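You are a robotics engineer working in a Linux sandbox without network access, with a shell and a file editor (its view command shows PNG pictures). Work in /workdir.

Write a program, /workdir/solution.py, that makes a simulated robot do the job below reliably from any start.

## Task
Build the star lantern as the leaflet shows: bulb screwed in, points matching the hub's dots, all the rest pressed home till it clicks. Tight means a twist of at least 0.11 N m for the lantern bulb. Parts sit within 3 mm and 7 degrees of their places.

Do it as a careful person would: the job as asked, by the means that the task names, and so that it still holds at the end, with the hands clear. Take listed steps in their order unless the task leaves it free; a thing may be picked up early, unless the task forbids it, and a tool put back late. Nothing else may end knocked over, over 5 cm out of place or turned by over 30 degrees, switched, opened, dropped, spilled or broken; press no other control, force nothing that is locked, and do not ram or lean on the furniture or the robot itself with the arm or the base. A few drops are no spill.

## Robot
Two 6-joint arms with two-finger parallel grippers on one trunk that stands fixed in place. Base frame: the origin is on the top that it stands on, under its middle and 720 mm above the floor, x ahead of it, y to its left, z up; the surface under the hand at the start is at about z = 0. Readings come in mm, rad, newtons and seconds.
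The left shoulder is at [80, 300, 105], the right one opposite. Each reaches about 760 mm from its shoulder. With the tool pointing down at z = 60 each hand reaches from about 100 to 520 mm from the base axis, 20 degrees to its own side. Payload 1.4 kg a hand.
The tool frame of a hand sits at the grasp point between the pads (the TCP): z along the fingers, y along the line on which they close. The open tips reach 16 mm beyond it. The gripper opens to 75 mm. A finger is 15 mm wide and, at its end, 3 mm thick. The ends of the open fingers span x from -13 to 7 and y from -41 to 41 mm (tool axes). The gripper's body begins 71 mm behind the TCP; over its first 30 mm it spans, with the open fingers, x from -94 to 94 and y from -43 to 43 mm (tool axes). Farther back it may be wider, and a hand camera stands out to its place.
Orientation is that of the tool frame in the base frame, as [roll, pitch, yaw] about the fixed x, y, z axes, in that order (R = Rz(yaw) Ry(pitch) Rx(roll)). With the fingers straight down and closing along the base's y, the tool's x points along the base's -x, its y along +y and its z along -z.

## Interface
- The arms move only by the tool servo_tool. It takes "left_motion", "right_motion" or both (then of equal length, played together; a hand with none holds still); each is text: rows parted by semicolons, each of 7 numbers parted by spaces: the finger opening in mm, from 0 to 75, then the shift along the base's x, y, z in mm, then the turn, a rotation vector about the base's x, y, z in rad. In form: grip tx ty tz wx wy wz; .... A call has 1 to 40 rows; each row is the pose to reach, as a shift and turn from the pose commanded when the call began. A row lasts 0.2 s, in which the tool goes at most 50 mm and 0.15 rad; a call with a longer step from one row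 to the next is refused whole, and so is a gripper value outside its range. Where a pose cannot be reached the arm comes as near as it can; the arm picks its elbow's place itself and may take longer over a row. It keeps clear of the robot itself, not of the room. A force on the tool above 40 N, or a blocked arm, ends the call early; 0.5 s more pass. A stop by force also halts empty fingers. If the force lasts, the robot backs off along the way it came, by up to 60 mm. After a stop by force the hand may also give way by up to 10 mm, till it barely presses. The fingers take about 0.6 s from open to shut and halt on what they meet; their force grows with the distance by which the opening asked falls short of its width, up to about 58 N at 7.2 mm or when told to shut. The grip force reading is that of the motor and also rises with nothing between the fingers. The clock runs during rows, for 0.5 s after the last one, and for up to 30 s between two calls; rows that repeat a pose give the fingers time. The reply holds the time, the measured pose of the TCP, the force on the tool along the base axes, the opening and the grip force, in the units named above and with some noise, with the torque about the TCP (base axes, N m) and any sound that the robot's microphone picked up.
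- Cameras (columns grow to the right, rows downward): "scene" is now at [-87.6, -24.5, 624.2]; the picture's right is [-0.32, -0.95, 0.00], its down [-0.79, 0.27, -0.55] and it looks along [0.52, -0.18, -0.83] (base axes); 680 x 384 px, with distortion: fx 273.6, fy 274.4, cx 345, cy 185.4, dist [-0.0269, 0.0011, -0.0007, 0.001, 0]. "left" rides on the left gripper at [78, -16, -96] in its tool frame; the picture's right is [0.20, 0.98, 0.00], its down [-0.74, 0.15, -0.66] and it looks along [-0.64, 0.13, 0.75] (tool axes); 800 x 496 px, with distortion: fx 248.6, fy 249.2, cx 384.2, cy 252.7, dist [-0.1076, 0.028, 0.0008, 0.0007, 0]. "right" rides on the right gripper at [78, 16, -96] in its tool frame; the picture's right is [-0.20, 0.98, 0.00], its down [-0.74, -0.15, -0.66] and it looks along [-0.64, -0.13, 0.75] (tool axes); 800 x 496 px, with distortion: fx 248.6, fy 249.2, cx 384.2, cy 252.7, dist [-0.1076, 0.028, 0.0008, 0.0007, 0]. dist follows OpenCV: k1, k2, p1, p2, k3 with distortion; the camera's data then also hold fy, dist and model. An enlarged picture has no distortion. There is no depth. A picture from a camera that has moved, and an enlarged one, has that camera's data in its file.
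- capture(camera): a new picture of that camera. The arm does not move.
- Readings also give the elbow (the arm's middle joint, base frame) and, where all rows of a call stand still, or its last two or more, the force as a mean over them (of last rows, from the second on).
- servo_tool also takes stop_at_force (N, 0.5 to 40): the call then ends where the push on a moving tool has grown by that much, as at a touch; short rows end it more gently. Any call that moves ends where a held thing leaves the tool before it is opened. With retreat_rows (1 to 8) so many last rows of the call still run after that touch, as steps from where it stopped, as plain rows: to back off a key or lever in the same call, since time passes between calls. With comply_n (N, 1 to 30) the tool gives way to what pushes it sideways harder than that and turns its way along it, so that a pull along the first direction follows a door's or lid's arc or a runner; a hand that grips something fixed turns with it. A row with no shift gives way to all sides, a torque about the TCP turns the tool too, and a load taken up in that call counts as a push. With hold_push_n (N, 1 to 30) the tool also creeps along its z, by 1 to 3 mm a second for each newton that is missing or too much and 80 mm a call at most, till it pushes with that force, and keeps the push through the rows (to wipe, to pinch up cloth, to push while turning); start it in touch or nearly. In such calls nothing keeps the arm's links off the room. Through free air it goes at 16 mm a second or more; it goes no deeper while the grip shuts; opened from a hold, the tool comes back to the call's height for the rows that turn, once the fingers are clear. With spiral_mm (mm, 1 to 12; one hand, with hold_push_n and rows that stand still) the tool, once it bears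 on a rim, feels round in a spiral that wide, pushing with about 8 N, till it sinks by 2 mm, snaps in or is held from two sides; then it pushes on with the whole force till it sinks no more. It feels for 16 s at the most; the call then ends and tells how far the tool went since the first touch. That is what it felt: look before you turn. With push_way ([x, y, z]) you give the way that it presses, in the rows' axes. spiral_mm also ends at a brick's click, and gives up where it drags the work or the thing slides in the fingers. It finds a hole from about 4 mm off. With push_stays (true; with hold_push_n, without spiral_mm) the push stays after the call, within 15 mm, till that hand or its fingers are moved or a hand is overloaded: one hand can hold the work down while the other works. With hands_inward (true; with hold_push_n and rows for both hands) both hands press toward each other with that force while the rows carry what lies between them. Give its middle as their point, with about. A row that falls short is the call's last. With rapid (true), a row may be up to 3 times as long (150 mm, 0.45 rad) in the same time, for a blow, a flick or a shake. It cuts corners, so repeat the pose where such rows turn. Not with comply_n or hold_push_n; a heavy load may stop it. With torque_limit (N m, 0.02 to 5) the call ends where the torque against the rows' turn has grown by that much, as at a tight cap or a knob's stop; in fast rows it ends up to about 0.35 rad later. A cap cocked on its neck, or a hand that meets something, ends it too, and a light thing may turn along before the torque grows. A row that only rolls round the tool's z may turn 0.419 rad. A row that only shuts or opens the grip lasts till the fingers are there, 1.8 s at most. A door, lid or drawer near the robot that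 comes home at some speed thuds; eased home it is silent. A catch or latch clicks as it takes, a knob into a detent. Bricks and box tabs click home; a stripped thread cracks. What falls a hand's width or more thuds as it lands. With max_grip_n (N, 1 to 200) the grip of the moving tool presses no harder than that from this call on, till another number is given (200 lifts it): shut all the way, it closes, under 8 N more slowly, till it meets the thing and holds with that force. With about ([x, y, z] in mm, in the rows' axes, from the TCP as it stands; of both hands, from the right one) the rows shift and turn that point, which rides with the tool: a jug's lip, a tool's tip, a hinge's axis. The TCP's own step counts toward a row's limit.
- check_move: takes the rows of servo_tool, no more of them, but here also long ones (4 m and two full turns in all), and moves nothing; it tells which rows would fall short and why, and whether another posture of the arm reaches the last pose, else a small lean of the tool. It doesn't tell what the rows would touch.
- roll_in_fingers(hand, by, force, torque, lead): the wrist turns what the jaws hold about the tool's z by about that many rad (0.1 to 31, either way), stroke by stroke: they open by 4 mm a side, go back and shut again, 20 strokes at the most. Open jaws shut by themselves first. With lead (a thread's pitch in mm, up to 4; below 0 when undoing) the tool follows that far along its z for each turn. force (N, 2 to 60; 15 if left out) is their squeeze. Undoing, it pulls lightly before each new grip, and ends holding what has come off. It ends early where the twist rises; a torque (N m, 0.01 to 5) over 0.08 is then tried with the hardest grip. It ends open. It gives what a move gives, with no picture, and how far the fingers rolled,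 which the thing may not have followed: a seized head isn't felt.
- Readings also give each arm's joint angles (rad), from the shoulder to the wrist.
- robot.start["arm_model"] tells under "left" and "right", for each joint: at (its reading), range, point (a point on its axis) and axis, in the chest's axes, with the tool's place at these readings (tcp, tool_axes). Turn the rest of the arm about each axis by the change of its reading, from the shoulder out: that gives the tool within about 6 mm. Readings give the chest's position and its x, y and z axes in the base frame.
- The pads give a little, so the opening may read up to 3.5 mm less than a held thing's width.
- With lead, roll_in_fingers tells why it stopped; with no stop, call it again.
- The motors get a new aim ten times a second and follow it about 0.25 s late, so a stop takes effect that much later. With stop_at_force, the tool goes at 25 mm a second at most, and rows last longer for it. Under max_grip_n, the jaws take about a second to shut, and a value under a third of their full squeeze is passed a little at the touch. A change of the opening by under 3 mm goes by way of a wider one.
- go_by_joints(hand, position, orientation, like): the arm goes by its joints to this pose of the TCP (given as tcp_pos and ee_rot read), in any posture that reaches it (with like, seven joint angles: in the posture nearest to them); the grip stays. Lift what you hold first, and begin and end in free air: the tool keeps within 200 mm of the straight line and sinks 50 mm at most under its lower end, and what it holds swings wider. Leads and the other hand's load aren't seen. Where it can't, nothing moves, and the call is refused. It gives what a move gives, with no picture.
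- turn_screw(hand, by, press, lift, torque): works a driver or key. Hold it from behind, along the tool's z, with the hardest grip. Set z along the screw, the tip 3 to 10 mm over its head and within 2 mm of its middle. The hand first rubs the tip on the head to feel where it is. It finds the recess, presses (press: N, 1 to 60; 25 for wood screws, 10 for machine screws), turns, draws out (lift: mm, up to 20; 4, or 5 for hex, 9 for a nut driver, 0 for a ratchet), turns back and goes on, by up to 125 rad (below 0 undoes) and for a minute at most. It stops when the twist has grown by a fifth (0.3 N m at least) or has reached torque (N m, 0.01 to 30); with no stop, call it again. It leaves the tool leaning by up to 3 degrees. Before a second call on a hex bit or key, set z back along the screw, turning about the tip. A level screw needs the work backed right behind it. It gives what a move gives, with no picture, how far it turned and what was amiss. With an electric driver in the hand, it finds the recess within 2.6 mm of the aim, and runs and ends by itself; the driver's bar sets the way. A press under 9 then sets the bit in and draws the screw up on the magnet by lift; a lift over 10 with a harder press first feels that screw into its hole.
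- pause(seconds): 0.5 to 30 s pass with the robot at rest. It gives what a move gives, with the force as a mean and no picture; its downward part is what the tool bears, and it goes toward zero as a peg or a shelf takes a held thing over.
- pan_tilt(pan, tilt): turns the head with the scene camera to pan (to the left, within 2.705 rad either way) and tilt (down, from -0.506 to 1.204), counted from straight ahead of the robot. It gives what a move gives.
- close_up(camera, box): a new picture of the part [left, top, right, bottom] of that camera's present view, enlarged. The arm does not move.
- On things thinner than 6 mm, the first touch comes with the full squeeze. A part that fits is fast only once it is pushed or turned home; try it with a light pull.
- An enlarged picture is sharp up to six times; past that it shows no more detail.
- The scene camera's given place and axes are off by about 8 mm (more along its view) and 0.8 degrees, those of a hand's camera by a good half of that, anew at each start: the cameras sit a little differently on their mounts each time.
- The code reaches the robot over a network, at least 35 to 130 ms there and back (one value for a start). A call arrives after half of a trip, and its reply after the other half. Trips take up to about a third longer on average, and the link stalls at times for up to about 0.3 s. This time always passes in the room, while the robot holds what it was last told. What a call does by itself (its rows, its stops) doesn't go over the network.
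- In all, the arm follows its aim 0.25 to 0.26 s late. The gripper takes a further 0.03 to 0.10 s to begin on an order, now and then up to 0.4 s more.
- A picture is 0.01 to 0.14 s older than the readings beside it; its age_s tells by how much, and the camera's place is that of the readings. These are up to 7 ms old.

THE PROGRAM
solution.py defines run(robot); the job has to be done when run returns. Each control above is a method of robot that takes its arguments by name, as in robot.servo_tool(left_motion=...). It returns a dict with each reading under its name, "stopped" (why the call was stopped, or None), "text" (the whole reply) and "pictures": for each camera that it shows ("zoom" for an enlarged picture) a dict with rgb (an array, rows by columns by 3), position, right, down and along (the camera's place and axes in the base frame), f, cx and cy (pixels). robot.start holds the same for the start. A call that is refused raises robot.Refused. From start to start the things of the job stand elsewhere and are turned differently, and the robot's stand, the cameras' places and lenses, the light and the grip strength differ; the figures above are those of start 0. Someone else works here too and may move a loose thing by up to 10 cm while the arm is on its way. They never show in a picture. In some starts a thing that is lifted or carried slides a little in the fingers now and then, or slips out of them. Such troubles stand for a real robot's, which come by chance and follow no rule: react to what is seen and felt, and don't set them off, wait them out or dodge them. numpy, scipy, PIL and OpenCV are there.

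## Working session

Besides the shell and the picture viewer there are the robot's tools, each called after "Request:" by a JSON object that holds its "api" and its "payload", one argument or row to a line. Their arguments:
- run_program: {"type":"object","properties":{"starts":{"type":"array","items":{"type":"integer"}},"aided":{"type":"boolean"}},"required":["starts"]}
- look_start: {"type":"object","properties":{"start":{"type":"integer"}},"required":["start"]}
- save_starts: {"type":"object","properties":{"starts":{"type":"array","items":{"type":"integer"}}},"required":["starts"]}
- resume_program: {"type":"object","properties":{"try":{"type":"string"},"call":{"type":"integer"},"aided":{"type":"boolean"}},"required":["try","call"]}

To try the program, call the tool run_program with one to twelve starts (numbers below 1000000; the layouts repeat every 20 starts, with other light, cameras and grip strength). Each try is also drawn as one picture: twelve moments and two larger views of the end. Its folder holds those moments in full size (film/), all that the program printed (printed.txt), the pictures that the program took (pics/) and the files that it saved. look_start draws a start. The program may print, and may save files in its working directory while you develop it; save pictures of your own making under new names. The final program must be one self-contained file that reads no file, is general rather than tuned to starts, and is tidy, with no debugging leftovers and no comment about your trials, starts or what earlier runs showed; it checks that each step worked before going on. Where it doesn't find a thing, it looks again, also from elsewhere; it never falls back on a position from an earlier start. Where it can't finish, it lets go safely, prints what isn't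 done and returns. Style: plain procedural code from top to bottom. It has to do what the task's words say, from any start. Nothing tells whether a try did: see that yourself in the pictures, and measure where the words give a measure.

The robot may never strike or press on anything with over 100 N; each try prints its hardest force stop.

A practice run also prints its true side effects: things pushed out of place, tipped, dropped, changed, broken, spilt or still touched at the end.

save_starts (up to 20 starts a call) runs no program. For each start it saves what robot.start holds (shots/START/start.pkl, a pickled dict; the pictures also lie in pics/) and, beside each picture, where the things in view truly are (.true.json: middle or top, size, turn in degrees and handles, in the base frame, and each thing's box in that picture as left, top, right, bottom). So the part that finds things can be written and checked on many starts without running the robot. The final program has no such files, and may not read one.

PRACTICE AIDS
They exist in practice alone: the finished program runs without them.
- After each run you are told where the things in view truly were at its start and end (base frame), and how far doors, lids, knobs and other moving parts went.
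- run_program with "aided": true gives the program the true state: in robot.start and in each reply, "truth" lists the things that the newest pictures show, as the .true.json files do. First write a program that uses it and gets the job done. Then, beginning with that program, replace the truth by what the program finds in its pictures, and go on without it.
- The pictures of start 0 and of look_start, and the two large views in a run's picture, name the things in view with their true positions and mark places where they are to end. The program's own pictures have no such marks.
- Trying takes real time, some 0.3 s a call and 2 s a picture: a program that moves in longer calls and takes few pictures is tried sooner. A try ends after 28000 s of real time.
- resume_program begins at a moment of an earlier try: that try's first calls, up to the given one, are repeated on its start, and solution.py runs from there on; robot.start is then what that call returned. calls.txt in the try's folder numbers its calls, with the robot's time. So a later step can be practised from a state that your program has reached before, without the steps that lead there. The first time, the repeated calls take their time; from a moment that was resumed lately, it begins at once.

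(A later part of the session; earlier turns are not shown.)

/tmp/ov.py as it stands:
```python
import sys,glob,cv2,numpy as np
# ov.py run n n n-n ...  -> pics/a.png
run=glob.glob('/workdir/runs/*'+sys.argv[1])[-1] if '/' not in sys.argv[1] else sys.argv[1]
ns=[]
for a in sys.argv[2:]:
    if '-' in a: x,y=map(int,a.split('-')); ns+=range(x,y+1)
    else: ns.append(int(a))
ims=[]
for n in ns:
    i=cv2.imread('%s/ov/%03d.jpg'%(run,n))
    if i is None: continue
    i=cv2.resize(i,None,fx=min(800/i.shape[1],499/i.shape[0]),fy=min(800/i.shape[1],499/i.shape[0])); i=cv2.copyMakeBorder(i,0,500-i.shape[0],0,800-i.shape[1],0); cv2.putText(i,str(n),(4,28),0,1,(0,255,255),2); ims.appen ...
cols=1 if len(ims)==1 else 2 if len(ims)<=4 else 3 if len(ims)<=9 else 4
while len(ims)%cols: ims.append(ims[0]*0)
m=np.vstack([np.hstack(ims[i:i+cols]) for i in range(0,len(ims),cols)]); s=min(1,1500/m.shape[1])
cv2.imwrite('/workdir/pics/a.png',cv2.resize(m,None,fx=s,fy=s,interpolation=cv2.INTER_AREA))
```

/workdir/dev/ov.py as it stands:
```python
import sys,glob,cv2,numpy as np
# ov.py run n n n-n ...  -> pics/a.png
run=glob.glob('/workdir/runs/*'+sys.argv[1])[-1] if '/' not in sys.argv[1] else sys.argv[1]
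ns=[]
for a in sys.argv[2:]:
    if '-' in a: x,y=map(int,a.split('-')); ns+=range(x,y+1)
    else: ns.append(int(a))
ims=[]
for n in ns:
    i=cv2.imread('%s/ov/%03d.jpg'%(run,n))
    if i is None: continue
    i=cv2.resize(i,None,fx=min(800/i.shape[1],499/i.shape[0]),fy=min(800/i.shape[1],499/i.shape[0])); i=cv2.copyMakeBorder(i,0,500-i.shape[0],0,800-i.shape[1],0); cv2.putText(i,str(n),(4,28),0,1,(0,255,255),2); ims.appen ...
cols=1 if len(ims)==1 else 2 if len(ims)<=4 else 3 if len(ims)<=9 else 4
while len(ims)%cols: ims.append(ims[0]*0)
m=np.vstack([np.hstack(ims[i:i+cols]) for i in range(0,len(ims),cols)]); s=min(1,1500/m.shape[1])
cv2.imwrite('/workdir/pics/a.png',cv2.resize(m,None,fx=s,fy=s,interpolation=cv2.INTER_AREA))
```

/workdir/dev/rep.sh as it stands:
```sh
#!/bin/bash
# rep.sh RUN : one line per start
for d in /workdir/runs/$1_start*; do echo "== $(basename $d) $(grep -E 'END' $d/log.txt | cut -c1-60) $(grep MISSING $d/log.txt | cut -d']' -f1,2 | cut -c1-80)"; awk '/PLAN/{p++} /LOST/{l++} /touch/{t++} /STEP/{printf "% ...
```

Request:
{"api": "run_program", "payload": {
  "starts": [116,111,108,100,106,114,102,103,105,110,115,119]
}}

```text
start 116: the program ran to its end; ended at 832 s after 593 calls; force stops 0; side effects: none; picture: runs/026_start116/film.png
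truly, at the start (base frame, mm): red star point middle [565.0, 149.0, 19.0], turned -74.0 degrees; yellow star point middle [461.0, 25.0, 22.0], turned 96.0 degrees; yellow star point middle [244.0, 173.0, 22.0], turned -31.0 degrees; green star point middle [524.0, 257.0, 22.0], turned 103.0 degrees; green star point middle [138.0, -15.0, 13.0], turned -97.0 degrees; lantern bulb middle [234.0, -173.0, 26.0], turned -14.0 degrees; short battery middle [460.0, -499.0, 6.0], turned -180.0 degrees; short battery middle [344.0, -430.0, 24.0], turned -161.0 degrees; locking ring middle [411.0, -284.0, 19.0], turned 180.0 degrees; lantern dome middle [275.0, -270.0, 39.0], turned -66.0 degrees; tassel middle [182.0, -48.0, 9.0], turned 149.0 degrees; tassel middle [404.0, -515.0, 12.0], turned -2.0 degrees; hanging loop middle [276.0, -430.0, 30.0], turned -90.0 degrees; lantern hub middle [377.0, -100.0, 19.0], turned -90.0 degrees; black project board middle [385.0, -100.0, 15.0], turned -90.0 degrees; small yellow t-shirt middle [656.0, -21.0, 32.0], its own corners (two of the hem, then the upper outer ends) [[577.0, -25.0, 1.0], [649.0, -17.0, 1.0], [705.0, -119.0, 1.0], [601.0, 56.0, 1.0]], the middle of its top edge [740.0, -44.0, 5.0], 21% lying open
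truly, at the end (base frame, mm): red star point middle [463.0, -99.0, 22.0], turned -89.0 degrees; yellow star point middle [407.0, -25.0, 22.0], turned -18.0 degrees; yellow star point middle [407.0, -175.0, 22.0], turned -162.0 degrees; green star point middle [318.0, -55.0, 22.0], turned 56.0 degrees; green star point middle [319.0, -147.0, 22.0], turned 126.0 degrees; locking ring middle [383.0, -100.0, 32.0], turned -180.0 degrees; lantern dome middle [383.0, -100.0, 55.0], turned 67.0 degrees; tassel middle [266.0, -18.0, 22.0], turned 53.0 degrees; tassel middle [267.0, -184.0, 22.0], turned 126.0 degrees; hanging loop middle [509.0, -98.0, 30.0], turned -91.0 degrees
The lantern is built.

start 111: the program ran to its end; ended at 982 s after 688 calls; force stops 0; side effects: none; picture: runs/026_start111/film.png
truly, at the start (base frame, mm): red star point middle [450.0, 236.0, 22.0], turned 121.0 degrees; yellow star point middle [459.0, 59.0, 22.0], turned 5.0 degrees; yellow star point middle [320.0, 297.0, 18.0], turned 80.0 degrees; green star point middle [137.0, 154.0, 13.0], turned -10.0 degrees; green star point middle [94.0, -112.0, 13.0], turned -161.0 degrees; lantern bulb middle [247.0, -506.0, 17.0], turned 4.0 degrees; short battery middle [497.0, -181.0, 24.0], turned 39.0 degrees; short battery middle [480.0, -209.0, 24.0], turned -94.0 degrees; locking ring middle [405.0, -315.0, 19.0], turned -90.0 degrees; lantern dome middle [201.0, -343.0, 36.0], turned -149.0 degrees; tassel middle [195.0, -236.0, 12.0], turned -155.0 degrees; tassel middle [262.0, -57.0, 18.0], turned 32.0 degrees; hanging loop middle [276.0, -430.0, 30.0], turned -90.0 degrees; lantern hub middle [377.0, -100.0, 19.0], turned -90.0 degrees; black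 project board middle [385.0, -100.0, 15.0], turned -90.0 degrees; star lantern leaflet middle [653.0, -410.0, 133.0], turned -90.0 degrees
truly, at the end (base frame, mm): red star point middle [462.0, -99.0, 22.0], turned -88.0 degrees; yellow star point middle [407.0, -25.0, 22.0], turned -18.0 degrees; yellow star point middle [407.0, -175.0, 22.0], turned -163.0 degrees; green star point middle [318.0, -55.0, 22.0], turned 56.0 degrees; green star point middle [319.0, -147.0, 22.0], turned 127.0 degrees; locking ring middle [383.0, -100.0, 32.0], turned -89.0 degrees; lantern dome middle [383.0, -100.0, 55.0], turned 107.0 degrees; tassel middle [267.0, -185.0, 22.0], turned 124.0 degrees; tassel middle [265.0, -18.0, 22.0], turned 55.0 degrees; hanging loop middle [509.0, -98.0, 30.0], turned -90.0 degrees
The lantern is built.

start 108: the program ran to its end; ended at 809 s after 589 calls; force stops 0; side effects: none; picture: runs/026_start108/film.png
truly, at the start (base frame, mm): red star point middle [415.0, -77.0, 22.0], turned 9.0 degrees; yellow star point middle [422.0, 161.0, 22.0], turned 26.0 degrees; yellow star point middle [131.0, -107.0, 22.0], turned -135.0 degrees; green star point middle [225.0, 172.0, 22.0], turned 169.0 degrees; green star point middle [114.0, 27.0, 20.0], turned -119.0 degrees; lantern bulb middle [295.0, -623.0, 17.0], turned -131.0 degrees; short battery middle [266.0, -343.0, 24.0], turned 159.0 degrees; locking ring middle [321.0, -445.0, 19.0], turned 81.0 degrees; lantern dome middle [179.0, -600.0, 36.0], turned 88.0 degrees; tassel middle [123.0, -447.0, 18.0], turned -27.0 degrees; tassel middle [177.0, -344.0, 18.0], turned 130.0 degrees; hanging loop middle [176.0, -530.0, 30.0], turned -90.0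 degrees; lantern hub middle [277.0, -200.0, 19.0], turned -90.0 degrees; black project board middle [285.0, -200.0, 15.0], turned -90.0 degrees; small yellow t-shirt middle [556.0, -121.0, 32.0], its own corners (two of the hem, then the upper outer ends) [[477.0, -125.0, 1.0], [549.0, -117.0, 1.0], [605.0, -219.0, 1.0], [501.0, -44.0, 1.0]], the middle of its top edge [640.0, -144.0, 5.0], 21% lying open; star lantern leaflet middle [553.0, -510.0, 133.0], turned -90.0 degrees
truly, at the end (base frame, mm): red star point middle [363.0, -199.0, 22.0], turned -89.0 degrees; yellow star point middle [308.0, -275.0, 22.0], turned -162.0 degrees; yellow star point middle [308.0, -125.0, 22.0], turned -18.0 degrees; green star point middle [219.0, -246.0, 22.0], turned 126.0 degrees; green star point middle [218.0, -155.0, 22.0], turned 56.0 degrees; locking ring middle [283.0, -200.0, 32.0], turned 81.0 degrees; lantern dome middle [283.0, -200.0, 55.0], turned -146.0 degrees; tassel middle [166.0, -118.0, 22.0], turned 54.0 degrees; tassel middle [178.0, -344.0, 18.0], turned 130.0 degrees; hanging loop middle [409.0, -198.0, 30.0], turned -90.0 degrees; lantern hub middle [277.0, -200.0, 19.0], turned -89.0 degrees; black project board middle [285.0, -200.0, 15.0], turned -90.0 degrees; star lantern leaflet middle [553.0, -510.0, 133.0], turned -90.0 degrees
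FAILED tassel
The lantern is built.

start 100: the program ran to its end; ended at 14 s after 17 calls; force stops 0; side effects: none; picture: runs/026_start100/film.png
truly, at the start (base frame, mm): red star point middle [623.0, 161.0, 13.0], turned -161.0 degrees; yellow star point middle [144.0, 110.0, 13.0], turned 43.0 degrees; yellow star point middle [451.0, 117.0, 22.0], turned 61.0 degrees; green star point middle [371.0, 329.0, 13.0], turned -138.0 degrees; green star point middle [325.0, 197.0, 22.0], turned 50.0 degrees; lantern bulb middle [436.0, -18.0, 26.0], turned 175.0 degrees; short battery middle [448.0, -325.0, 24.0], turned 150.0 degrees; short battery middle [347.0, -466.0, 24.0], turned -100.0 degrees; locking ring middle [347.0, -243.0, 19.0], turned 107.0 degrees; lantern dome middle [157.0, -464.0, 30.0], turned 166.0 degrees; tassel middle [179.0, -253.0, 9.0], turned 22.0 degrees; tassel middle [263.0, -297.0, 18.0], turned 13.0 degrees; hanging loop middle [276.0, -430.0, 30.0], turned -90.0 degrees; lantern hub middle [377.0, -100.0, 19.0], turned -90.0 degrees; black project board middle [385.0, -100.0, 15.0], turned -90.0 degrees; star lantern leaflet middle [653.0, -410.0, 133.0], turned -90.0 degrees
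truly, at the end (base frame, mm): red star point middle [623.0, 161.0, 13.0], turned -161.0 degrees; yellow star point middle [144.0, 110.0, 13.0], turned 43.0 degrees; yellow star point middle [451.0, 117.0, 22.0], turned 61.0 degrees; green star point middle [371.0, 329.0, 13.0], turned -138.0 degrees; green star point middle [325.0, 197.0, 22.0], turned 50.0 degrees; lantern bulb middle [436.0, -18.0, 26.0], turned 175.0 degrees; short battery middle [448.0, -325.0, 24.0], turned 150.0 degrees; short battery middle [347.0, -466.0, 24.0], turned -100.0 degrees; locking ring middle [347.0, -243.0, 19.0], turned 107.0 degrees; lantern dome middle [157.0, -464.0, 30.0], turned 166.0 degrees; tassel middle [179.0, -253.0, 9.0], turned 22.0 degrees; tassel middle [263.0, -297.0, 18.0], turned 13.0 degrees; hanging loop middle [276.0, -430.0, 30.0], turned -90.0 degrees; lantern hub middle [377.0, -100.0, 19.0], turned -90.0 degrees; black project board middle [385.0, -100.0, 15.0], turned -90.0 degrees; star lantern leaflet middle [653.0, -410.0, 133.0], turned -90.0 degrees
Not done: the hub was not found

start 106: the program ran to its end; ended at 855 s after 656 calls; force stops 0; side effects: none; picture: runs/026_start106/film.png
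truly, at the start (base frame, mm): red star point middle [498.0, 20.0, 22.0], turned 150.0 degrees; yellow star point middle [234.0, -89.0, 22.0], turned -132.0 degrees; yellow star point middle [639.0, 120.0, 13.0], turned 61.0 degrees; green star point middle [424.0, 206.0, 18.0], turned 153.0 degrees; green star point middle [382.0, -69.0, 22.0], turned 130.0 degrees; lantern bulb middle [520.0, -61.0, 26.0], turned -4.0 degrees; short battery middle [288.0, -272.0, 24.0], turned -161.0 degrees; short battery middle [318.0, -517.0, 24.0], turned 31.0 degrees; locking ring middle [435.0, -497.0, 19.0], turned 21.0 degrees; lantern dome middle [205.0, -376.0, 36.0], turned 33.0 degrees; tassel middle [500.0, -211.0, 18.0], turned 21.0 degrees; tassel middle [207.0, -283.0, 10.0], turned 105.0 degrees; hanging loop middle [276.0, -530.0, 30.0], turned -90.0 degrees; lantern hub middle [377.0, -200.0, 19.0], turned -90.0 degrees; black project board middle [385.0, -200.0, 15.0], turned -90.0 degrees; small yellow t-shirt middle [656.0, -121.0, 32.0], its own corners (two of the hem, then the upper outer ends) [[577.0, -125.0, 1.0], [649.0, -117.0, 1.0], [705.0, -219.0, 1.0], [601.0, -44.0, 1.0]], the middle of its top edge [740.0, -144.0, 5.0], 21% lying open
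truly, at the end (base frame, mm): red star point middle [463.0, -199.0, 22.0], turned -88.0 degrees; yellow star point middle [407.0, -125.0, 22.0], turned -18.0 degrees; yellow star point middle [407.0, -275.0, 22.0], turned -162.0 degrees; green star point middle [320.0, -248.0, 22.0], turned 128.0 degrees; green star point middle [318.0, -155.0, 22.0], turned 56.0 degrees; lantern bulb middle [383.0, -200.0, 34.0], turned 124.0 degrees; locking ring middle [383.0, -200.0, 32.0], turned -55.0 degrees; lantern dome middle [383.0, -200.0, 55.0], turned -72.0 degrees; tassel middle [268.0, -286.0, 22.0], turned 125.0 degrees; tassel middle [266.0, -118.0, 22.0], turned 54.0 degrees; hanging loop middle [509.0, -198.0, 30.0], turned -90.0 degrees; lantern hub middle [377.0, -200.0, 19.0], turned -90.0 degrees; black project board middle [385.0, -200.0, 15.0], turned -90.0 degrees
The lantern is built.

start 114: the program ran to its end; ended at 457 s after 344 calls; force stops 0; side effects: none; picture: runs/026_start114/film.png
truly, at the start (base frame, mm): red star point middle [490.0, 445.0, 22.0], turned -153.0 degrees; yellow star point middle [406.0, 313.0, 22.0], turned -179.0 degrees; yellow star point middle [373.0, 550.0, 18.0], turned 179.0 degrees; green star point middle [260.0, 297.0, 22.0], turned -37.0 degrees; green star point middle [162.0, 303.0, 19.0], turned 177.0 degrees; lantern bulb middle [272.0, -184.0, 26.0], turned 11.0 degrees; short battery middle [334.0, -149.0, 24.0], turned -148.0 degrees; short battery middle [236.0, -302.0, 15.0], turned 115.0 degrees; locking ring middle [355.0, -65.0, 19.0], turned -90.0 degrees; lantern dome middle [436.0, -228.0, 39.0], turned 26.0 degrees; tassel middle [118.0, 121.0, 9.0], turned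 -23.0 degrees; tassel middle [109.0, -28.0, 9.0], turned -60.0 degrees; hanging loop middle [226.0, -180.0, 30.0], turned -90.0 degrees; lantern hub middle [327.0, 150.0, 19.0], turned -90.0 degrees; black project board middle [335.0, 150.0, 15.0], turned -90.0 degrees; small yellow t-shirt middle [606.0, 229.0, 32.0], its own corners (two of the hem, then the upper outer ends) [[527.0, 225.0, 1.0], [599.0, 233.0, 1.0], [655.0, 131.0, 1.0], [551.0, 306.0, 1.0]], the middle of its top edge [690.0, 206.0, 5.0], 21% lying open
truly, at the end (base frame, mm): red star point middle [490.0, 445.0, 22.0], turned -153.0 degrees; yellow star point middle [406.0, 312.0, 22.0], turned -179.0 degrees; yellow star point middle [373.0, 550.0, 18.0], turned 179.0 degrees; green star point middle [260.0, 297.0, 22.0], turned -37.0 degrees; green star point middle [160.0, 302.0, 18.0], turned 176.0 degrees; lantern bulb middle [331.0, 146.0, 34.0], turned 42.0 degrees; short battery middle [329.0, 123.0, 29.0], turned -64.0 degrees; locking ring middle [355.0, -65.0, 19.0], turned -90.0 degrees; lantern dome middle [436.0, -228.0, 39.0], turned 26.0 degrees; tassel middle [118.0, 121.0, 9.0], turned -23.0 degrees; star lantern leaflet middle [603.0, -160.0, 133.0], turned -90.0 degrees; lantern hub middle [327.0, 151.0, 19.0], turned -144.0 degrees; black project board middle [335.0, 150.0, 15.0], turned -90.0 degrees
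FAILED battery
Not done: still to be fitted: battery, battery, red point, yellow point, yellow point, green point, green point, ring, dome, tassel, tassel, loop

start 102: the program ran to its end; ended at 844 s after 643 calls; force stops 1, the hardest at 40 N; side effects: none; picture: runs/026_start102/film.png
truly, at the start (base frame, mm): red star point middle [300.0, 347.0, 22.0], turned 154.0 degrees; yellow star point middle [282.0, 523.0, 22.0], turned 103.0 degrees; yellow star point middle [205.0, 252.0, 22.0], turned -92.0 degrees; green star point middle [404.0, 552.0, 17.0], turned -76.0 degrees; green star point middle [124.0, 140.0, 13.0], turned -35.0 degrees; lantern bulb middle [451.0, 224.0, 26.0], turned 91.0 degrees; short battery middle [390.0, -13.0, 24.0], turned -36.0 degrees; short battery middle [451.0, 112.0, 24.0], turned -131.0 degrees; locking ring middle [364.0, -118.0, 19.0], turned 92.0 degrees; lantern dome middle [415.0, -252.0, 36.0], turned 156.0 degrees; tassel middle [310.0, -43.0, 18.0], turned 90.0 degrees; tassel middle [136.0, -218.0, 9.0], turned -62.0 degrees; hanging loop middle [226.0, -180.0, 30.0], turned -90.0 degrees; lantern hub middle [327.0, 150.0, 19.0], turned -90.0 degrees; black project board middle [335.0, 150.0, 15.0], turned -90.0 degrees; small yellow t-shirt middle [606.0, 229.0, 32.0], its own corners (two of the hem, then the upper outer ends) [[527.0, 225.0, 1.0], [599.0, 233.0, 1.0], [655.0, 131.0, 1.0], [551.0, 306.0, 1.0]], the middle of its top edge [690.0, 206.0, 5.0], 21% lying open
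truly, at the end (base frame, mm): red star point middle [413.0, 151.0, 22.0], turned -88.0 degrees; yellow star point middle [358.0, 224.0, 22.0], turned -18.0 degrees; yellow star point middle [358.0, 74.0, 22.0], turned -162.0 degrees; green star point middle [270.0, 102.0, 22.0], turned 127.0 degrees; green star point middle [269.0, 195.0, 22.0], turned 54.0 degrees; lantern bulb middle [334.0, 149.0, 34.0], turned 21.0 degrees; short battery middle [333.0, 168.0, 30.0], turned -12.0 degrees; short battery middle [334.0, 131.0, 30.0], turned -95.0 degrees; locking ring middle [334.0, 149.0, 32.0], turned -57.0 degrees; lantern dome middle [334.0, 149.0, 55.0], turned -54.0 degrees; tassel middle [218.0, 234.0, 22.0], turned 52.0 degrees; tassel middle [218.0, 64.0, 22.0], turned 125.0 degrees; hanging loop middle [459.0, 152.0, 30.0], turned -88.0 degrees; star lantern leaflet middle [609.0, -164.0, 133.0], turned -90.0 degrees; lantern hub middle [328.0, 149.0, 19.0], turned -89.0 degrees; black project board middle [335.0, 149.0, 15.0], turned -90.0 degrees
The lantern is built.

start 103: the program ran to its end; ended at 1183 s after 745 calls; force stops 0; side effects: none; picture: runs/026_start103/film.png
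truly, at the start (base frame, mm): red star point middle [477.0, 24.0, 22.0], turned -78.0 degrees; yellow star point middle [503.0, -298.0, 22.0], turned 175.0 degrees; yellow star point middle [266.0, 144.0, 22.0], turned 77.0 degrees; green star point middle [448.0, 236.0, 13.0], turned -16.0 degrees; green star point middle [282.0, -64.0, 22.0], turned 113.0 degrees; lantern bulb middle [194.0, -306.0, 17.0], turned 11.0 degrees; short battery middle [329.0, -541.0, 24.0], turned -18.0 degrees; locking ring middle [222.0, -203.0, 19.0], turned -94.0 degrees; lantern dome middle [404.0, -411.0, 39.0], turned 84.0 degrees; tassel middle [359.0, -335.0, 18.0], turned 80.0 degrees; tassel middle [190.0, -537.0, 9.0], turned -127.0 degrees; hanging loop middle [276.0, -530.0, 30.0], turned -90.0 degrees; lantern hub middle [377.0, -200.0, 19.0], turned -90.0 degrees; black project board middle [385.0, -200.0, 15.0], turned -90.0 degrees; small yellow t-shirt middle [656.0, -121.0, 32.0], its own corners (two of the hem, then the upper outer ends) [[577.0, -125.0, 1.0], [649.0, -117.0, 1.0], [705.0, -219.0, 1.0], [601.0, -44.0, 1.0]], the middle of its top edge [740.0, -144.0, 5.0], 21% lying open; star lantern leaflet middle [653.0, -510.0, 133.0], turned -90.0 degrees
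truly, at the end (base frame, mm): red star point middle [463.0, -199.0, 22.0], turned -88.0 degrees; yellow star point middle [408.0, -124.0, 22.0], turned -18.0 degrees; yellow star point middle [408.0, -275.0, 22.0], turned -162.0 degrees; green star point middle [320.0, -246.0, 22.0], turned 125.0 degrees; green star point middle [319.0, -154.0, 22.0], turned 56.0 degrees; locking ring middle [384.0, -200.0, 32.0], turned -109.0 degrees; lantern dome middle [384.0, -200.0, 55.0], turned 112.0 degrees; tassel middle [266.0, -117.0, 22.0], turned 54.0 degrees; tassel middle [281.0, 54.0, 18.0], turned -109.0 degrees; hanging loop middle [510.0, -198.0, 30.0], turned -90.0 degrees; lantern hub middle [378.0, -200.0, 19.0], turned -90.0 degrees; black project board middle [386.0, -200.0, 15.0], turned -90.0 degrees
FAILED tassel
The lantern is built.

start 105: the program ran to its end; ended at 805 s after 615 calls; force stops 0; side effects: none; picture: runs/026_start105/film.png
truly, at the start (base frame, mm): red star point middle [556.0, 67.0, 20.0], turned -69.0 degrees; yellow star point middle [245.0, -43.0, 22.0], turned 152.0 degrees; yellow star point middle [162.0, 116.0, 13.0], turned -64.0 degrees; green star point middle [432.0, 138.0, 22.0], turned -149.0 degrees; green star point middle [141.0, -176.0, 13.0], turned -119.0 degrees; lantern bulb middle [423.0, -64.0, 26.0], turned 18.0 degrees; short battery middle [155.0, -469.0, 15.0], turned 166.0 degrees; short battery middle [253.0, -416.0, 24.0], turned -29.0 degrees; locking ring middle [387.0, -443.0, 19.0], turned -10.0 degrees; lantern dome middle [383.0, -594.0, 37.0], turned -39.0 degrees; tassel middle [278.0, -163.0, 18.0], turned -11.0 degrees; tassel middle [170.0, -389.0,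 9.0], turned -116.0 degrees; hanging loop middle [276.0, -530.0, 30.0], turned -90.0 degrees
truly, at the end (base frame, mm): red star point middle [463.0, -201.0, 22.0], turned -91.0 degrees; yellow star point middle [408.0, -275.0, 22.0], turned -162.0 degrees; yellow star point middle [408.0, -124.0, 22.0], turned -18.0 degrees; green star point middle [320.0, -153.0, 22.0], turned 54.0 degrees; green star point middle [319.0, -246.0, 22.0], turned 126.0 degrees; locking ring middle [384.0, -200.0, 32.0], turned -10.0 degrees; lantern dome middle [384.0, -200.0, 55.0], turned 30.0 degrees; tassel middle [267.0, -283.0, 22.0], turned 125.0 degrees; tassel middle [268.0, -115.0, 22.0], turned 54.0 degrees; hanging loop middle [510.0, -203.0, 30.0], turned -93.0 degrees; lantern hub middle [378.0, -200.0, 19.0], turned -90.0 degrees; black project board middle [385.0, -199.0, 15.0], turned -90.0 degrees
The lantern is built.

start 110: the program ran to its end; ended at 856 s after 645 calls; force stops 0; side effects: none; picture: runs/026_start110/film.png
truly, at the start (base frame, mm): red star point middle [363.0, 155.0, 22.0], turned -90.0 degrees; yellow star point middle [505.0, 170.0, 13.0], turned -15.0 degrees; yellow star point middle [334.0, 324.0, 13.0], turned 76.0 degrees; green star point middle [176.0, 242.0, 22.0], turned 66.0 degrees; green star point middle [146.0, 20.0, 22.0], turned 63.0 degrees; lantern bulb middle [278.0, -491.0, 17.0], turned 130.0 degrees; short battery middle [386.0, -220.0, 24.0], turned 135.0 degrees; short battery middle [332.0, -515.0, 15.0], turned 135.0 degrees; locking ring middle [136.0, -162.0, 19.0], turned 120.0 degrees; lantern dome middle [311.0, -222.0, 39.0], turned 73.0 degrees; tassel middle [93.0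, -472.0, 12.0], turned -60.0 degrees; tassel middle [160.0, -316.0, 18.0], turned 85.0 degrees; hanging loop middle [176.0, -430.0, 30.0], turned -90.0 degrees; star lantern leaflet middle [553.0, -410.0, 133.0], turned -90.0 degrees; small yellow t-shirt middle [556.0, -21.0, 32.0], its own corners (two of the hem, then the upper outer ends) [[477.0, -25.0, 1.0], [549.0, -17.0, 1.0], [605.0, -119.0, 1.0], [501.0, 56.0, 1.0]], the middle of its top edge [640.0, -44.0, 5.0], 21% lying open; lantern hub middle [277.0, -100.0, 19.0], turned -90.0 degrees
truly, at the end (base frame, mm): red star point middle [363.0, -99.0, 22.0], turned -89.0 degrees; yellow star point middle [308.0, -25.0, 22.0], turned -18.0 degrees; yellow star point middle [308.0, -175.0, 22.0], turned -162.0 degrees; green star point middle [220.0, -147.0, 22.0], turned 127.0 degrees; green star point middle [219.0, -55.0, 22.0], turned 55.0 degrees; locking ring middle [284.0, -100.0, 32.0], turned 120.0 degrees; lantern dome middle [284.0, -100.0, 55.0], turned 179.0 degrees; tassel middle [167.0, -17.0, 22.0], turned 54.0 degrees; tassel middle [169.0, -186.0, 22.0], turned 128.0 degrees; hanging loop middle [410.0, -98.0, 30.0], turned -90.0 degrees; star lantern leaflet middle [553.0, -410.0, 133.0], turned -90.0 degrees
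The lantern is built.

start 115: the program ran to its end; ended at 792 s after 610 calls; force stops 0; side effects: none; picture: runs/026_start115/film.png
truly, at the start (base frame, mm): red star point middle [393.0, 290.0, 20.0], turned 2.0 degrees; yellow star point middle [514.0, 319.0, 13.0], turned 108.0 degrees; yellow star point middle [187.0, -33.0, 15.0], turned 118.0 degrees; green star point middle [194.0, 144.0, 16.0], turned 145.0 degrees; green star point middle [571.0, 177.0, 16.0], turned -3.0 degrees; lantern bulb middle [338.0, -185.0, 26.0], turned -26.0 degrees; short battery middle [505.0, -33.0, 24.0], turned 171.0 degrees; short battery middle [216.0, -242.0, 15.0], turned -107.0 degrees; locking ring middle [405.0, -315.0, 19.0], turned -90.0 degrees; lantern dome middle [499.0, -211.0, 39.0], turned 3.0 degrees; tassel middle [225.0, -202.0, 17.0], turned 91.0 degrees; tassel middle [351.0, -524.0, 9.0], turned 29.0 degrees; hanging loop middle [276.0, -430.0, 30.0], turned -90.0 degrees; lantern hub middle [377.0, -100.0, 19.0], turned -90.0 degrees; black project board middle [385.0, -100.0, 15.0], turned -90.0 degrees; star lantern leaflet middle [653.0, -410.0, 133.0], turned -90.0 degrees
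truly, at the end (base frame, mm): red star point middle [462.0, -98.0, 22.0], turned -88.0 degrees; yellow star point middle [407.0, -175.0, 22.0], turned -162.0 degrees; yellow star point middle [407.0, -24.0, 22.0], turned -18.0 degrees; green star point middle [319.0, -53.0, 22.0], turned 53.0 degrees; green star point middle [318.0, -146.0, 22.0], turned 125.0 degrees; short battery middle [383.0, -81.0, 30.0], turned 136.0 degrees; locking ring middle [383.0, -100.0, 32.0], turned -90.0 degrees; lantern dome middle [383.0, -100.0, 55.0], turned 33.0 degrees; tassel middle [267.0, -15.0, 22.0], turned 55.0 degrees; tassel middle [266.0, -183.0, 22.0], turned 125.0 degrees; hanging loop middle [509.0, -97.0, 30.0], turned -89.0 degrees
The lantern is built.

start 119: the program ran to its end; ended at 784 s after 565 calls; force stops 0; side effects: none; picture: runs/026_start119/film.png
truly, at the start (base frame, mm): red star point middle [480.0, 44.0, 16.0], turned -69.0 degrees; yellow star point middle [224.0, -41.0, 22.0], turned 128.0 degrees; yellow star point middle [192.0, 140.0, 22.0], turned 169.0 degrees; green star point middle [386.0, 175.0, 22.0], turned -138.0 degrees; green star point middle [374.0, -120.0, 22.0], turned 180.0 degrees; lantern bulb middle [413.0, -321.0, 26.0], turned -25.0 degrees; short battery middle [231.0, -304.0, 24.0], turned -155.0 degrees; short battery middle [406.0, -361.0, 24.0], turned 104.0 degrees; locking ring middle [313.0, -391.0, 19.0], turned 86.0 degrees; lantern dome middle [361.0, -609.0, 35.0], turned 159.0 degrees; tassel middle [97.0, -577.0, 9.0], turned 178.0 degrees; tassel middle [63.0, -513.0, 9.0], turned -77.0 degrees; hanging loop middle [176.0, -530.0, 30.0], turned -90.0 degrees;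 lantern hub middle [277.0, -200.0, 19.0], turned -90.0 degrees; black project board middle [285.0, -200.0, 15.0], turned -90.0 degrees; small yellow t-shirt middle [556.0, -121.0, 32.0], its own corners (two of the hem, then the upper outer ends) [[477.0, -125.0, 1.0], [549.0, -117.0, 1.0], [605.0, -219.0, 1.0], [501.0, -44.0, 1.0]], the middle of its top edge [640.0, -144.0, 5.0], 21% lying open
truly, at the end (base frame, mm): red star point middle [363.0, -199.0, 22.0], turned -88.0 degrees; yellow star point middle [308.0, -125.0, 22.0], turned -18.0 degrees; yellow star point middle [308.0, -275.0, 22.0], turned -162.0 degrees; green star point middle [219.0, -246.0, 22.0], turned 125.0 degrees; green star point middle [218.0, -155.0, 22.0], turned 56.0 degrees; locking ring middle [283.0, -200.0, 32.0], turned 84.0 degrees; lantern dome middle [283.0, -200.0, 55.0], turned -85.0 degrees; tassel middle [166.0, -118.0, 22.0], turned 54.0 degrees; tassel middle [166.0, -282.0, 22.0], turned 124.0 degrees; hanging loop middle [409.0, -197.0, 30.0], turned -88.0 degrees; lantern hub middle [278.0, -200.0, 19.0], turned -90.0 degrees; black project board middle [285.0, -200.0, 15.0], turned -90.0 degrees; star lantern leaflet middle [555.0, -566.0, 133.0], turned -90.0 degrees
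The lantern is built.
```

```bash
cd /workdir/dev; ./rep.sh 026; cut -c1-170 /workdir/runs/026_start100/log.txt | head -40; grep -h "HELD BACK\|FELT" /workdir/runs/026*/log.txt | cut -c1-150
```

```text
== 026_start100 [17 14s p11] END real 35 [17 14s p11] MISSING ['dome', 'ring', 'red point', 'green point', 'yellow point'

== 026_start102 [643 844s p221] END real 2302 [66 66s p42] MISSING [
bulb:163s/p1/t1 batt:33s/p1/t1 batt:35s/p1/t1 red:38s/p1/t1 yell:31s/p1/t1 yell:54s/p3/t1 gree:32s/p1/t1 gree:37s/p1/t1 ring:36s/p1/t1 dome:33s/p1/t1 tass:72s/p2/t1 tass:178s/p3/t5 loop:33s/p1/t1 
== 026_start103 [745 1183s p288] END real 2677 [90 104s p51] MISSING [
bulb:169s/p1/t1 batt:33s/p1/t1 batt:38s/p1/t1 red:35s/p1/t1 yell:38s/p1/t1 yell:42s/p1/t1 gree:32s/p1/t1 gree:69s/p2/t1 ring:29s/p1/t1 dome:32s/p1/t1 tass:40s/p1/t1 tass-FAIL:481s/p20/t0 loop:36s/p1/t1 
== 026_start105 [615 805s p211] END real 2063 [94 101s p54] MISSING [
bulb:165s/p1/t1 batt:30s/p1/t1 batt:40s/p1/t1 red:75s/p3/t1 yell:34s/p1/t1 yell:30s/p1/t1 gree:98s/p3/t1 gree:36s/p1/t1 ring:31s/p1/t1 dome:30s/p1/t1 tass:64s/p2/t2 tass:37s/p1/t1 loop:28s/p1/t1 
== 026_start106 [656 855s p233] END real 2086 [121 119s p77] MISSING [
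bulb:181s/p1/t1 batt:32s/p1/t1 batt:31s/p1/t1 red:93s/p3/t1 yell:53s/p2/t1 yell:74s/p2/t1 gree:38s/p1/t1 gree:74s/p2/t1 ring:32s/p1/t1 dome:29s/p1/t1 tass:32s/p1/t1 tass:34s/p1/t1 loop:29s/p1/t1 
== 026_start108 [589 809s p219] END real 1886 [119 139s p67] MISSING ['tassel'
bulb:167s/p1/t1 batt:29s/p1/t1 batt:32s/p1/t1 red:31s/p1/t1 yell:32s/p1/t1 yell:65s/p2/t1 gree:36s/p1/t1 gree:68s/p2/t1 ring:29s/p1/t1 dome:32s/p1/t1 tass:31s/p1/t1 tass-FAIL:88s/p0/t0 loop:27s/p1/t1 
== 026_start110 [645 856s p222] END real 2158 [98 117s p57] MISSING [
bulb:166s/p1/t1 batt:31s/p1/t1 batt:31s/p1/t1 red:35s/p1/t1 yell:35s/p1/t1 yell:89s/p3/t1 gree:29s/p1/t1 gree:52s/p2/t1 ring:42s/p1/t1 dome:29s/p1/t1 tass:40s/p1/t1 tass:123s/p4/t1 loop:30s/p1/t1 
== 026_start111 [688 982s p225] END real 2282 [97 124s p54] MISSING [
bulb:168s/p1/t1 batt:35s/p1/t1 batt:39s/p1/t1 red:73s/p2/t1 yell:46s/p2/t1 yell:69s/p2/t1 gree:38s/p1/t1 gree:109s/p4/t1 ring:32s/p1/t1 dome:32s/p1/t1 tass:37s/p1/t1 tass:148s/p5/t1 loop:27s/p1/t1 
== 026_start114 [344 457s p111] END real 998 [88 92s p53] MISSING [
bulb:184s/p1/t1 batt-FAIL:176s/p3/t3 
== 026_start115 [610 792s p206] END real 1954 [102 117s p60] MISSING [
bulb:162s/p1/t1 batt:30s/p1/t1 batt:41s/p1/t1 red:61s/p2/t1 yell:42s/p1/t1 yell:67s/p2/t1 gree:35s/p1/t1 gree:81s/p2/t1 ring:31s/p1/t1 dome:31s/p1/t1 tass:30s/p1/t1 tass:31s/p1/t1 loop:27s/p1/t1 
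== 026_start116 [593 832s p192] END real 2006 [55 63s p35] MISSING [
bulb:206s/p3/t1 batt:32s/p1/t1 batt:79s/p3/t1 red:71s/p2/t1 yell:41s/p1/t1 yell:44s/p1/t1 gree:40s/p1/t1 gree:90s/p4/t1 ring:31s/p1/t1 dome:32s/p1/t1 tass:32s/p1/t1 tass:36s/p1/t1 loop:30s/p1/t1 
== 026_start119 [565 784s p194] END real 1874 [62 59s p43] MISSING [
bulb:172s/p1/t1 batt:32s/p1/t1 batt:36s/p1/t1 red:35s/p1/t1 yell:39s/p1/t1 yell:39s/p1/t1 gree:36s/p1/t1 gree:63s/p2/t1 ring:30s/p1/t1 dome:34s/p1/t1 tass:36s/p1/t1 tass:133s/p6/t1 loop:40s/p1/t1 
[5 3s p3]    guess hub score 0.42 quality 0.05 sure 0.15 [169.  171.8  18.5] [-0.  0.  1.]
[5 3s p3]    guess hub score 0.42 quality 0.05 sure 0.15 [179.6 175.4  18.6] [-0. -0.  1.]
[5 3s p3]    guess hub score 0.40 quality 0.04 sure 0.13 [166.9 173.7  18.6] [ 0. -0.  1.]
[5 3s p3]    guess hub score 0.41 quality 0.05 sure 0.14 [179.8 172.8  18.8] [0.01 0.   1.  ]
[8 6s p5]    guess hub score 0.47 quality 0.10 sure 0.21 [ 157.8 -474.5   19.5] [ 0.01 -0.02  1.  ]
[8 6s p5]    guess hub score 0.47 quality 0.09 sure 0.20 [ 164.3 -472.9   18.6] [0. 0. 1.]
[8 6s p5]    guess hub score 0.48 quality 0.10 sure 0.22 [ 165.5 -483.    19.2] [-0.01  0.01  1.  ]
[8 6s p5]    guess hub score 0.49 quality 0.08 sure 0.20 [ 168.  -476.3   19.3] [0.   0.01 1.  ]
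[12 9s p8]    guess hub score 0.33 quality 0.06 sure 0.15 [417.2 637.   18.9] [-0.   -0.01  1.  ]
[12 9s p8]    guess hub score 0.33 quality 0.06 sure 0.14 [406.7 643.   18.7] [-0.  0.  1.]
[12 9s p8]    guess hub score 0.33 quality 0.07 sure 0.15 [406.5 634.7  18.7] [0. 0. 1.]
[12 9s p8]    guess hub score 0.32 quality 0.06 sure 0.14 [413.2 632.4  18.6] [ 0. -0.  1.]
[17 14s p11] MISSING ['dome', 'ring', 'red point', 'green point', 'yellow point', 'tassel', 'loop', 'battery', 'bulb']
[17 14s p11] END real 35
```

```bash
cd /workdir/dev; python3 ov.py 026_start100 1-8
```

```text
(no output)
```

View /workdir/pics/a.png

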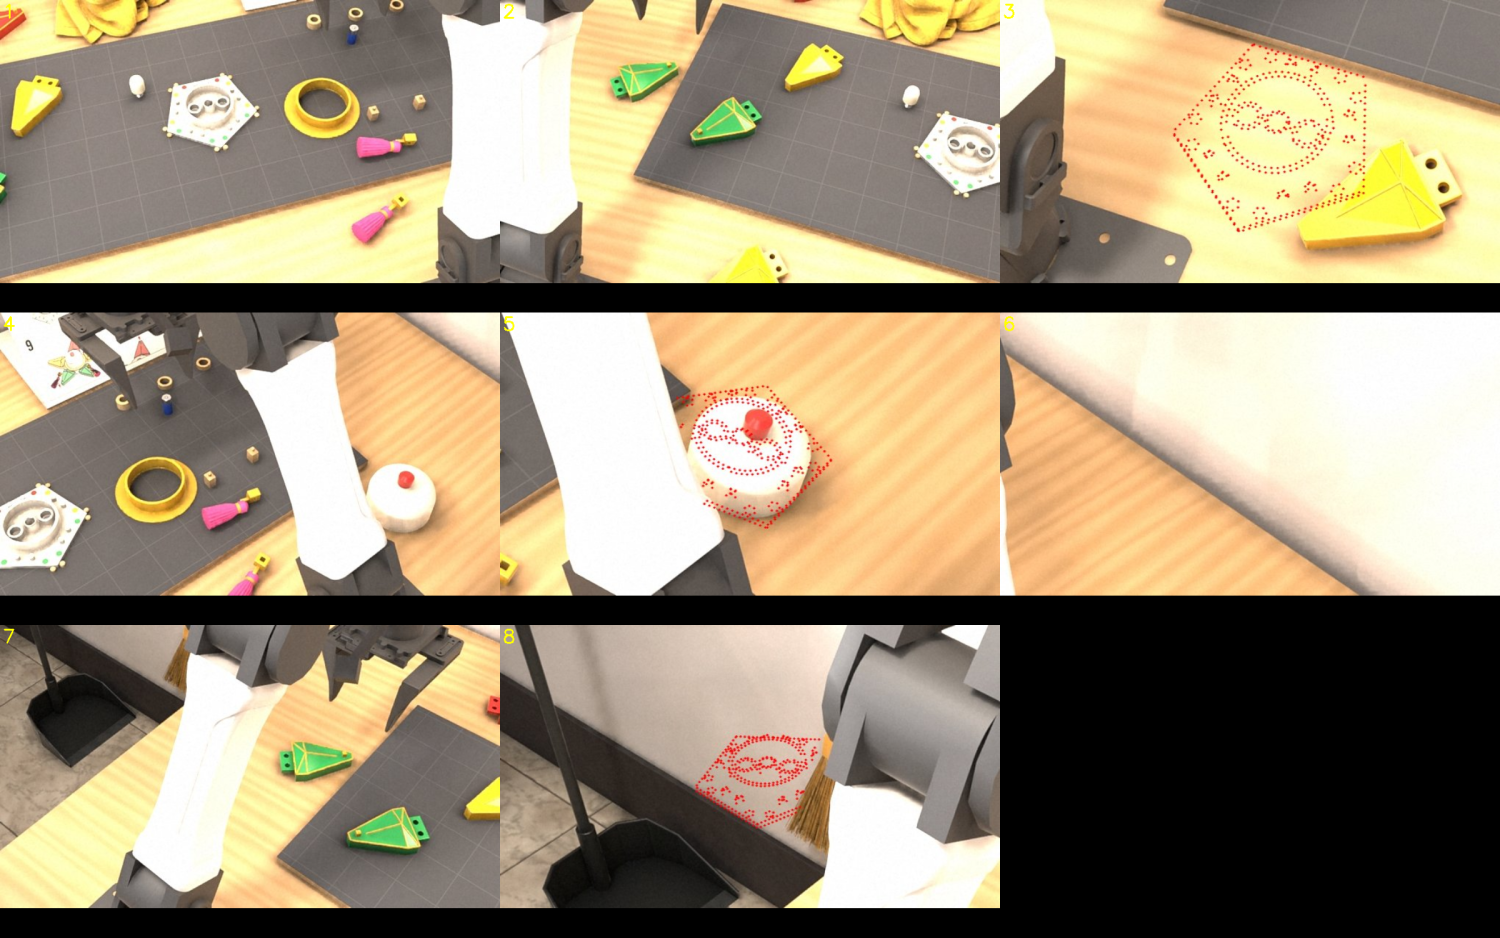

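Request:
{"api": "save_starts", "payload": {
  "starts": [100,200,201,202,203,204,205,206,207,208,209,210,211,212,213,214,215,216,217,218]
}}

```text
shots/100: start.pkl, pics/000_scene.true.json, pics/000_right.true.json, pics/000_left.true.json
shots/200: start.pkl, pics/000_scene.true.json, pics/000_right.true.json, pics/000_left.true.json
shots/201: start.pkl, pics/000_scene.true.json, pics/000_right.true.json, pics/000_left.true.json
shots/202: start.pkl, pics/000_scene.true.json, pics/000_right.true.json, pics/000_left.true.json
shots/203: start.pkl, pics/000_scene.true.json, pics/000_right.true.json, pics/000_left.true.json
shots/204: start.pkl, pics/000_scene.true.json, pics/000_right.true.json, pics/000_left.true.json
shots/205: start.pkl, pics/000_scene.true.json, pics/000_right.true.json, pics/000_left.true.json
shots/206: start.pkl, pics/000_scene.true.json, pics/000_right.true.json, pics/000_left.true.json
shots/207: start.pkl, pics/000_scene.true.json, pics/000_right.true.json, pics/000_left.true.json
shots/208: start.pkl, pics/000_scene.true.json, pics/000_right.true.json, pics/000_left.true.json
shots/209: start.pkl, pics/000_scene.true.json, pics/000_right.true.json, pics/000_left.true.json
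shots/210: start.pkl, pics/000_scene.true.json, pics/000_right.true.json, pics/000_left.true.json
shots/211: start.pkl, pics/000_scene.true.json, pics/000_right.true.json, pics/000_left.true.json
shots/212: start.pkl, pics/000_scene.true.json, pics/000_right.true.json, pics/000_left.true.json
shots/213: start.pkl, pics/000_scene.true.json, pics/000_right.true.json, pics/000_left.true.json
shots/214: start.pkl, pics/000_scene.true.json, pics/000_right.true.json, pics/000_left.true.json
shots/215: start.pkl, pics/000_scene.true.json, pics/000_right.true.json, pics/000_left.true.json
shots/216: start.pkl, pics/000_scene.true.json, pics/000_right.true.json, pics/000_left.true.json
shots/217: start.pkl, pics/000_scene.true.json, pics/000_right.true.json, pics/000_left.true.json
shots/218: start.pkl, pics/000_scene.true.json, pics/000_right.true.json, pics/000_left.true.json
```

```bash
cd /workdir; ls shots | tr '\n' ' '; ls shots/100 shots/100/pics; cat dev/truth.py
```

```text
0 1 10 100 11 12 13 14 15 16 17 18 19 2 200 201 202 203 204 205 206 207 208 209 210 211 212 213 214 215 216 217 218 3 4 5 6 7 8 9 shots/100:
pics
start.pkl

shots/100/pics:
000_left.json
000_left.png
000_left.true.json
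000_right.json
000_right.png
000_right.true.json
000_scene.json
000_scene.png
000_scene.true.json
import json,glob,numpy as np
def things(s):
    L=[]
    for f in sorted(glob.glob(f'/workdir/shots/{s}/pics/*.true.json')):
        for t in json.load(open(f))['things']:
            if not any(u['name']==t['name'] and u.get('centre')==t.get('centre') for u in L): L.append(t)
    return L
```

Request:
{"api": "save_starts", "payload": {
  "starts": [219,220,221,222,223,224,225,226,227,228,229,230,231,232,233,234,235,236,237,238]
}}

```text
shots/219: start.pkl, pics/000_scene.true.json, pics/000_right.true.json, pics/000_left.true.json
shots/220: start.pkl, pics/000_scene.true.json, pics/000_right.true.json, pics/000_left.true.json
shots/221: start.pkl, pics/000_scene.true.json, pics/000_right.true.json, pics/000_left.true.json
shots/222: start.pkl, pics/000_scene.true.json, pics/000_right.true.json, pics/000_left.true.json
shots/223: start.pkl, pics/000_scene.true.json, pics/000_right.true.json, pics/000_left.true.json
shots/224: start.pkl, pics/000_scene.true.json, pics/000_right.true.json, pics/000_left.true.json
shots/225: start.pkl, pics/000_scene.true.json, pics/000_right.true.json, pics/000_left.true.json
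shots/226: start.pkl, pics/000_scene.true.json, pics/000_right.true.json, pics/000_left.true.json
shots/227: start.pkl, pics/000_scene.true.json, pics/000_right.true.json, pics/000_left.true.json
shots/228: start.pkl, pics/000_scene.true.json, pics/000_right.true.json, pics/000_left.true.json
shots/229: start.pkl, pics/000_scene.true.json, pics/000_right.true.json, pics/000_left.true.json
shots/230: start.pkl, pics/000_scene.true.json, pics/000_right.true.json, pics/000_left.true.json
shots/231: start.pkl, pics/000_scene.true.json, pics/000_right.true.json, pics/000_left.true.json
shots/232: start.pkl, pics/000_scene.true.json, pics/000_right.true.json, pics/000_left.true.json
shots/233: start.pkl, pics/000_scene.true.json, pics/000_right.true.json, pics/000_left.true.json
shots/234: start.pkl, pics/000_scene.true.json, pics/000_right.true.json, pics/000_left.true.json
shots/235: start.pkl, pics/000_scene.true.json, pics/000_right.true.json, pics/000_left.true.json
shots/236: start.pkl, pics/000_scene.true.json, pics/000_right.true.json, pics/000_left.true.json
shots/237: start.pkl, pics/000_scene.true.json, pics/000_right.true.json, pics/000_left.true.json
shots/238: start.pkl, pics/000_scene.true.json, pics/000_right.true.json, pics/000_left.true.json
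```

Request:
{"api": "save_starts", "payload": {
  "starts": [239,240,241,242,243,244,245,246,247,248,249,250,251,252,253,254,255,256,257,258]
}}

```text
shots/239: start.pkl, pics/000_scene.true.json, pics/000_right.true.json, pics/000_left.true.json
shots/240: start.pkl, pics/000_scene.true.json, pics/000_right.true.json, pics/000_left.true.json
shots/241: start.pkl, pics/000_scene.true.json, pics/000_right.true.json, pics/000_left.true.json
shots/242: start.pkl, pics/000_scene.true.json, pics/000_right.true.json, pics/000_left.true.json
shots/243: start.pkl, pics/000_scene.true.json, pics/000_right.true.json, pics/000_left.true.json
shots/244: start.pkl, pics/000_scene.true.json, pics/000_right.true.json, pics/000_left.true.json
shots/245: start.pkl, pics/000_scene.true.json, pics/000_right.true.json, pics/000_left.true.json
shots/246: start.pkl, pics/000_scene.true.json, pics/000_right.true.json, pics/000_left.true.json
shots/247: start.pkl, pics/000_scene.true.json, pics/000_right.true.json, pics/000_left.true.json
shots/248: start.pkl, pics/000_scene.true.json, pics/000_right.true.json, pics/000_left.true.json
shots/249: start.pkl, pics/000_scene.true.json, pics/000_right.true.json, pics/000_left.true.json
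shots/250: start.pkl, pics/000_scene.true.json, pics/000_right.true.json, pics/000_left.true.json
shots/251: start.pkl, pics/000_scene.true.json, pics/000_right.true.json, pics/000_left.true.json
shots/252: start.pkl, pics/000_scene.true.json, pics/000_right.true.json, pics/000_left.true.json
shots/253: start.pkl, pics/000_scene.true.json, pics/000_right.true.json, pics/000_left.true.json
shots/254: start.pkl, pics/000_scene.true.json, pics/000_right.true.json, pics/000_left.true.json
shots/255: start.pkl, pics/000_scene.true.json, pics/000_right.true.json, pics/000_left.true.json
shots/256: start.pkl, pics/000_scene.true.json, pics/000_right.true.json, pics/000_left.true.json
shots/257: start.pkl, pics/000_scene.true.json, pics/000_right.true.json, pics/000_left.true.json
shots/258: start.pkl, pics/000_scene.true.json, pics/000_right.true.json, pics/000_left.true.json
```

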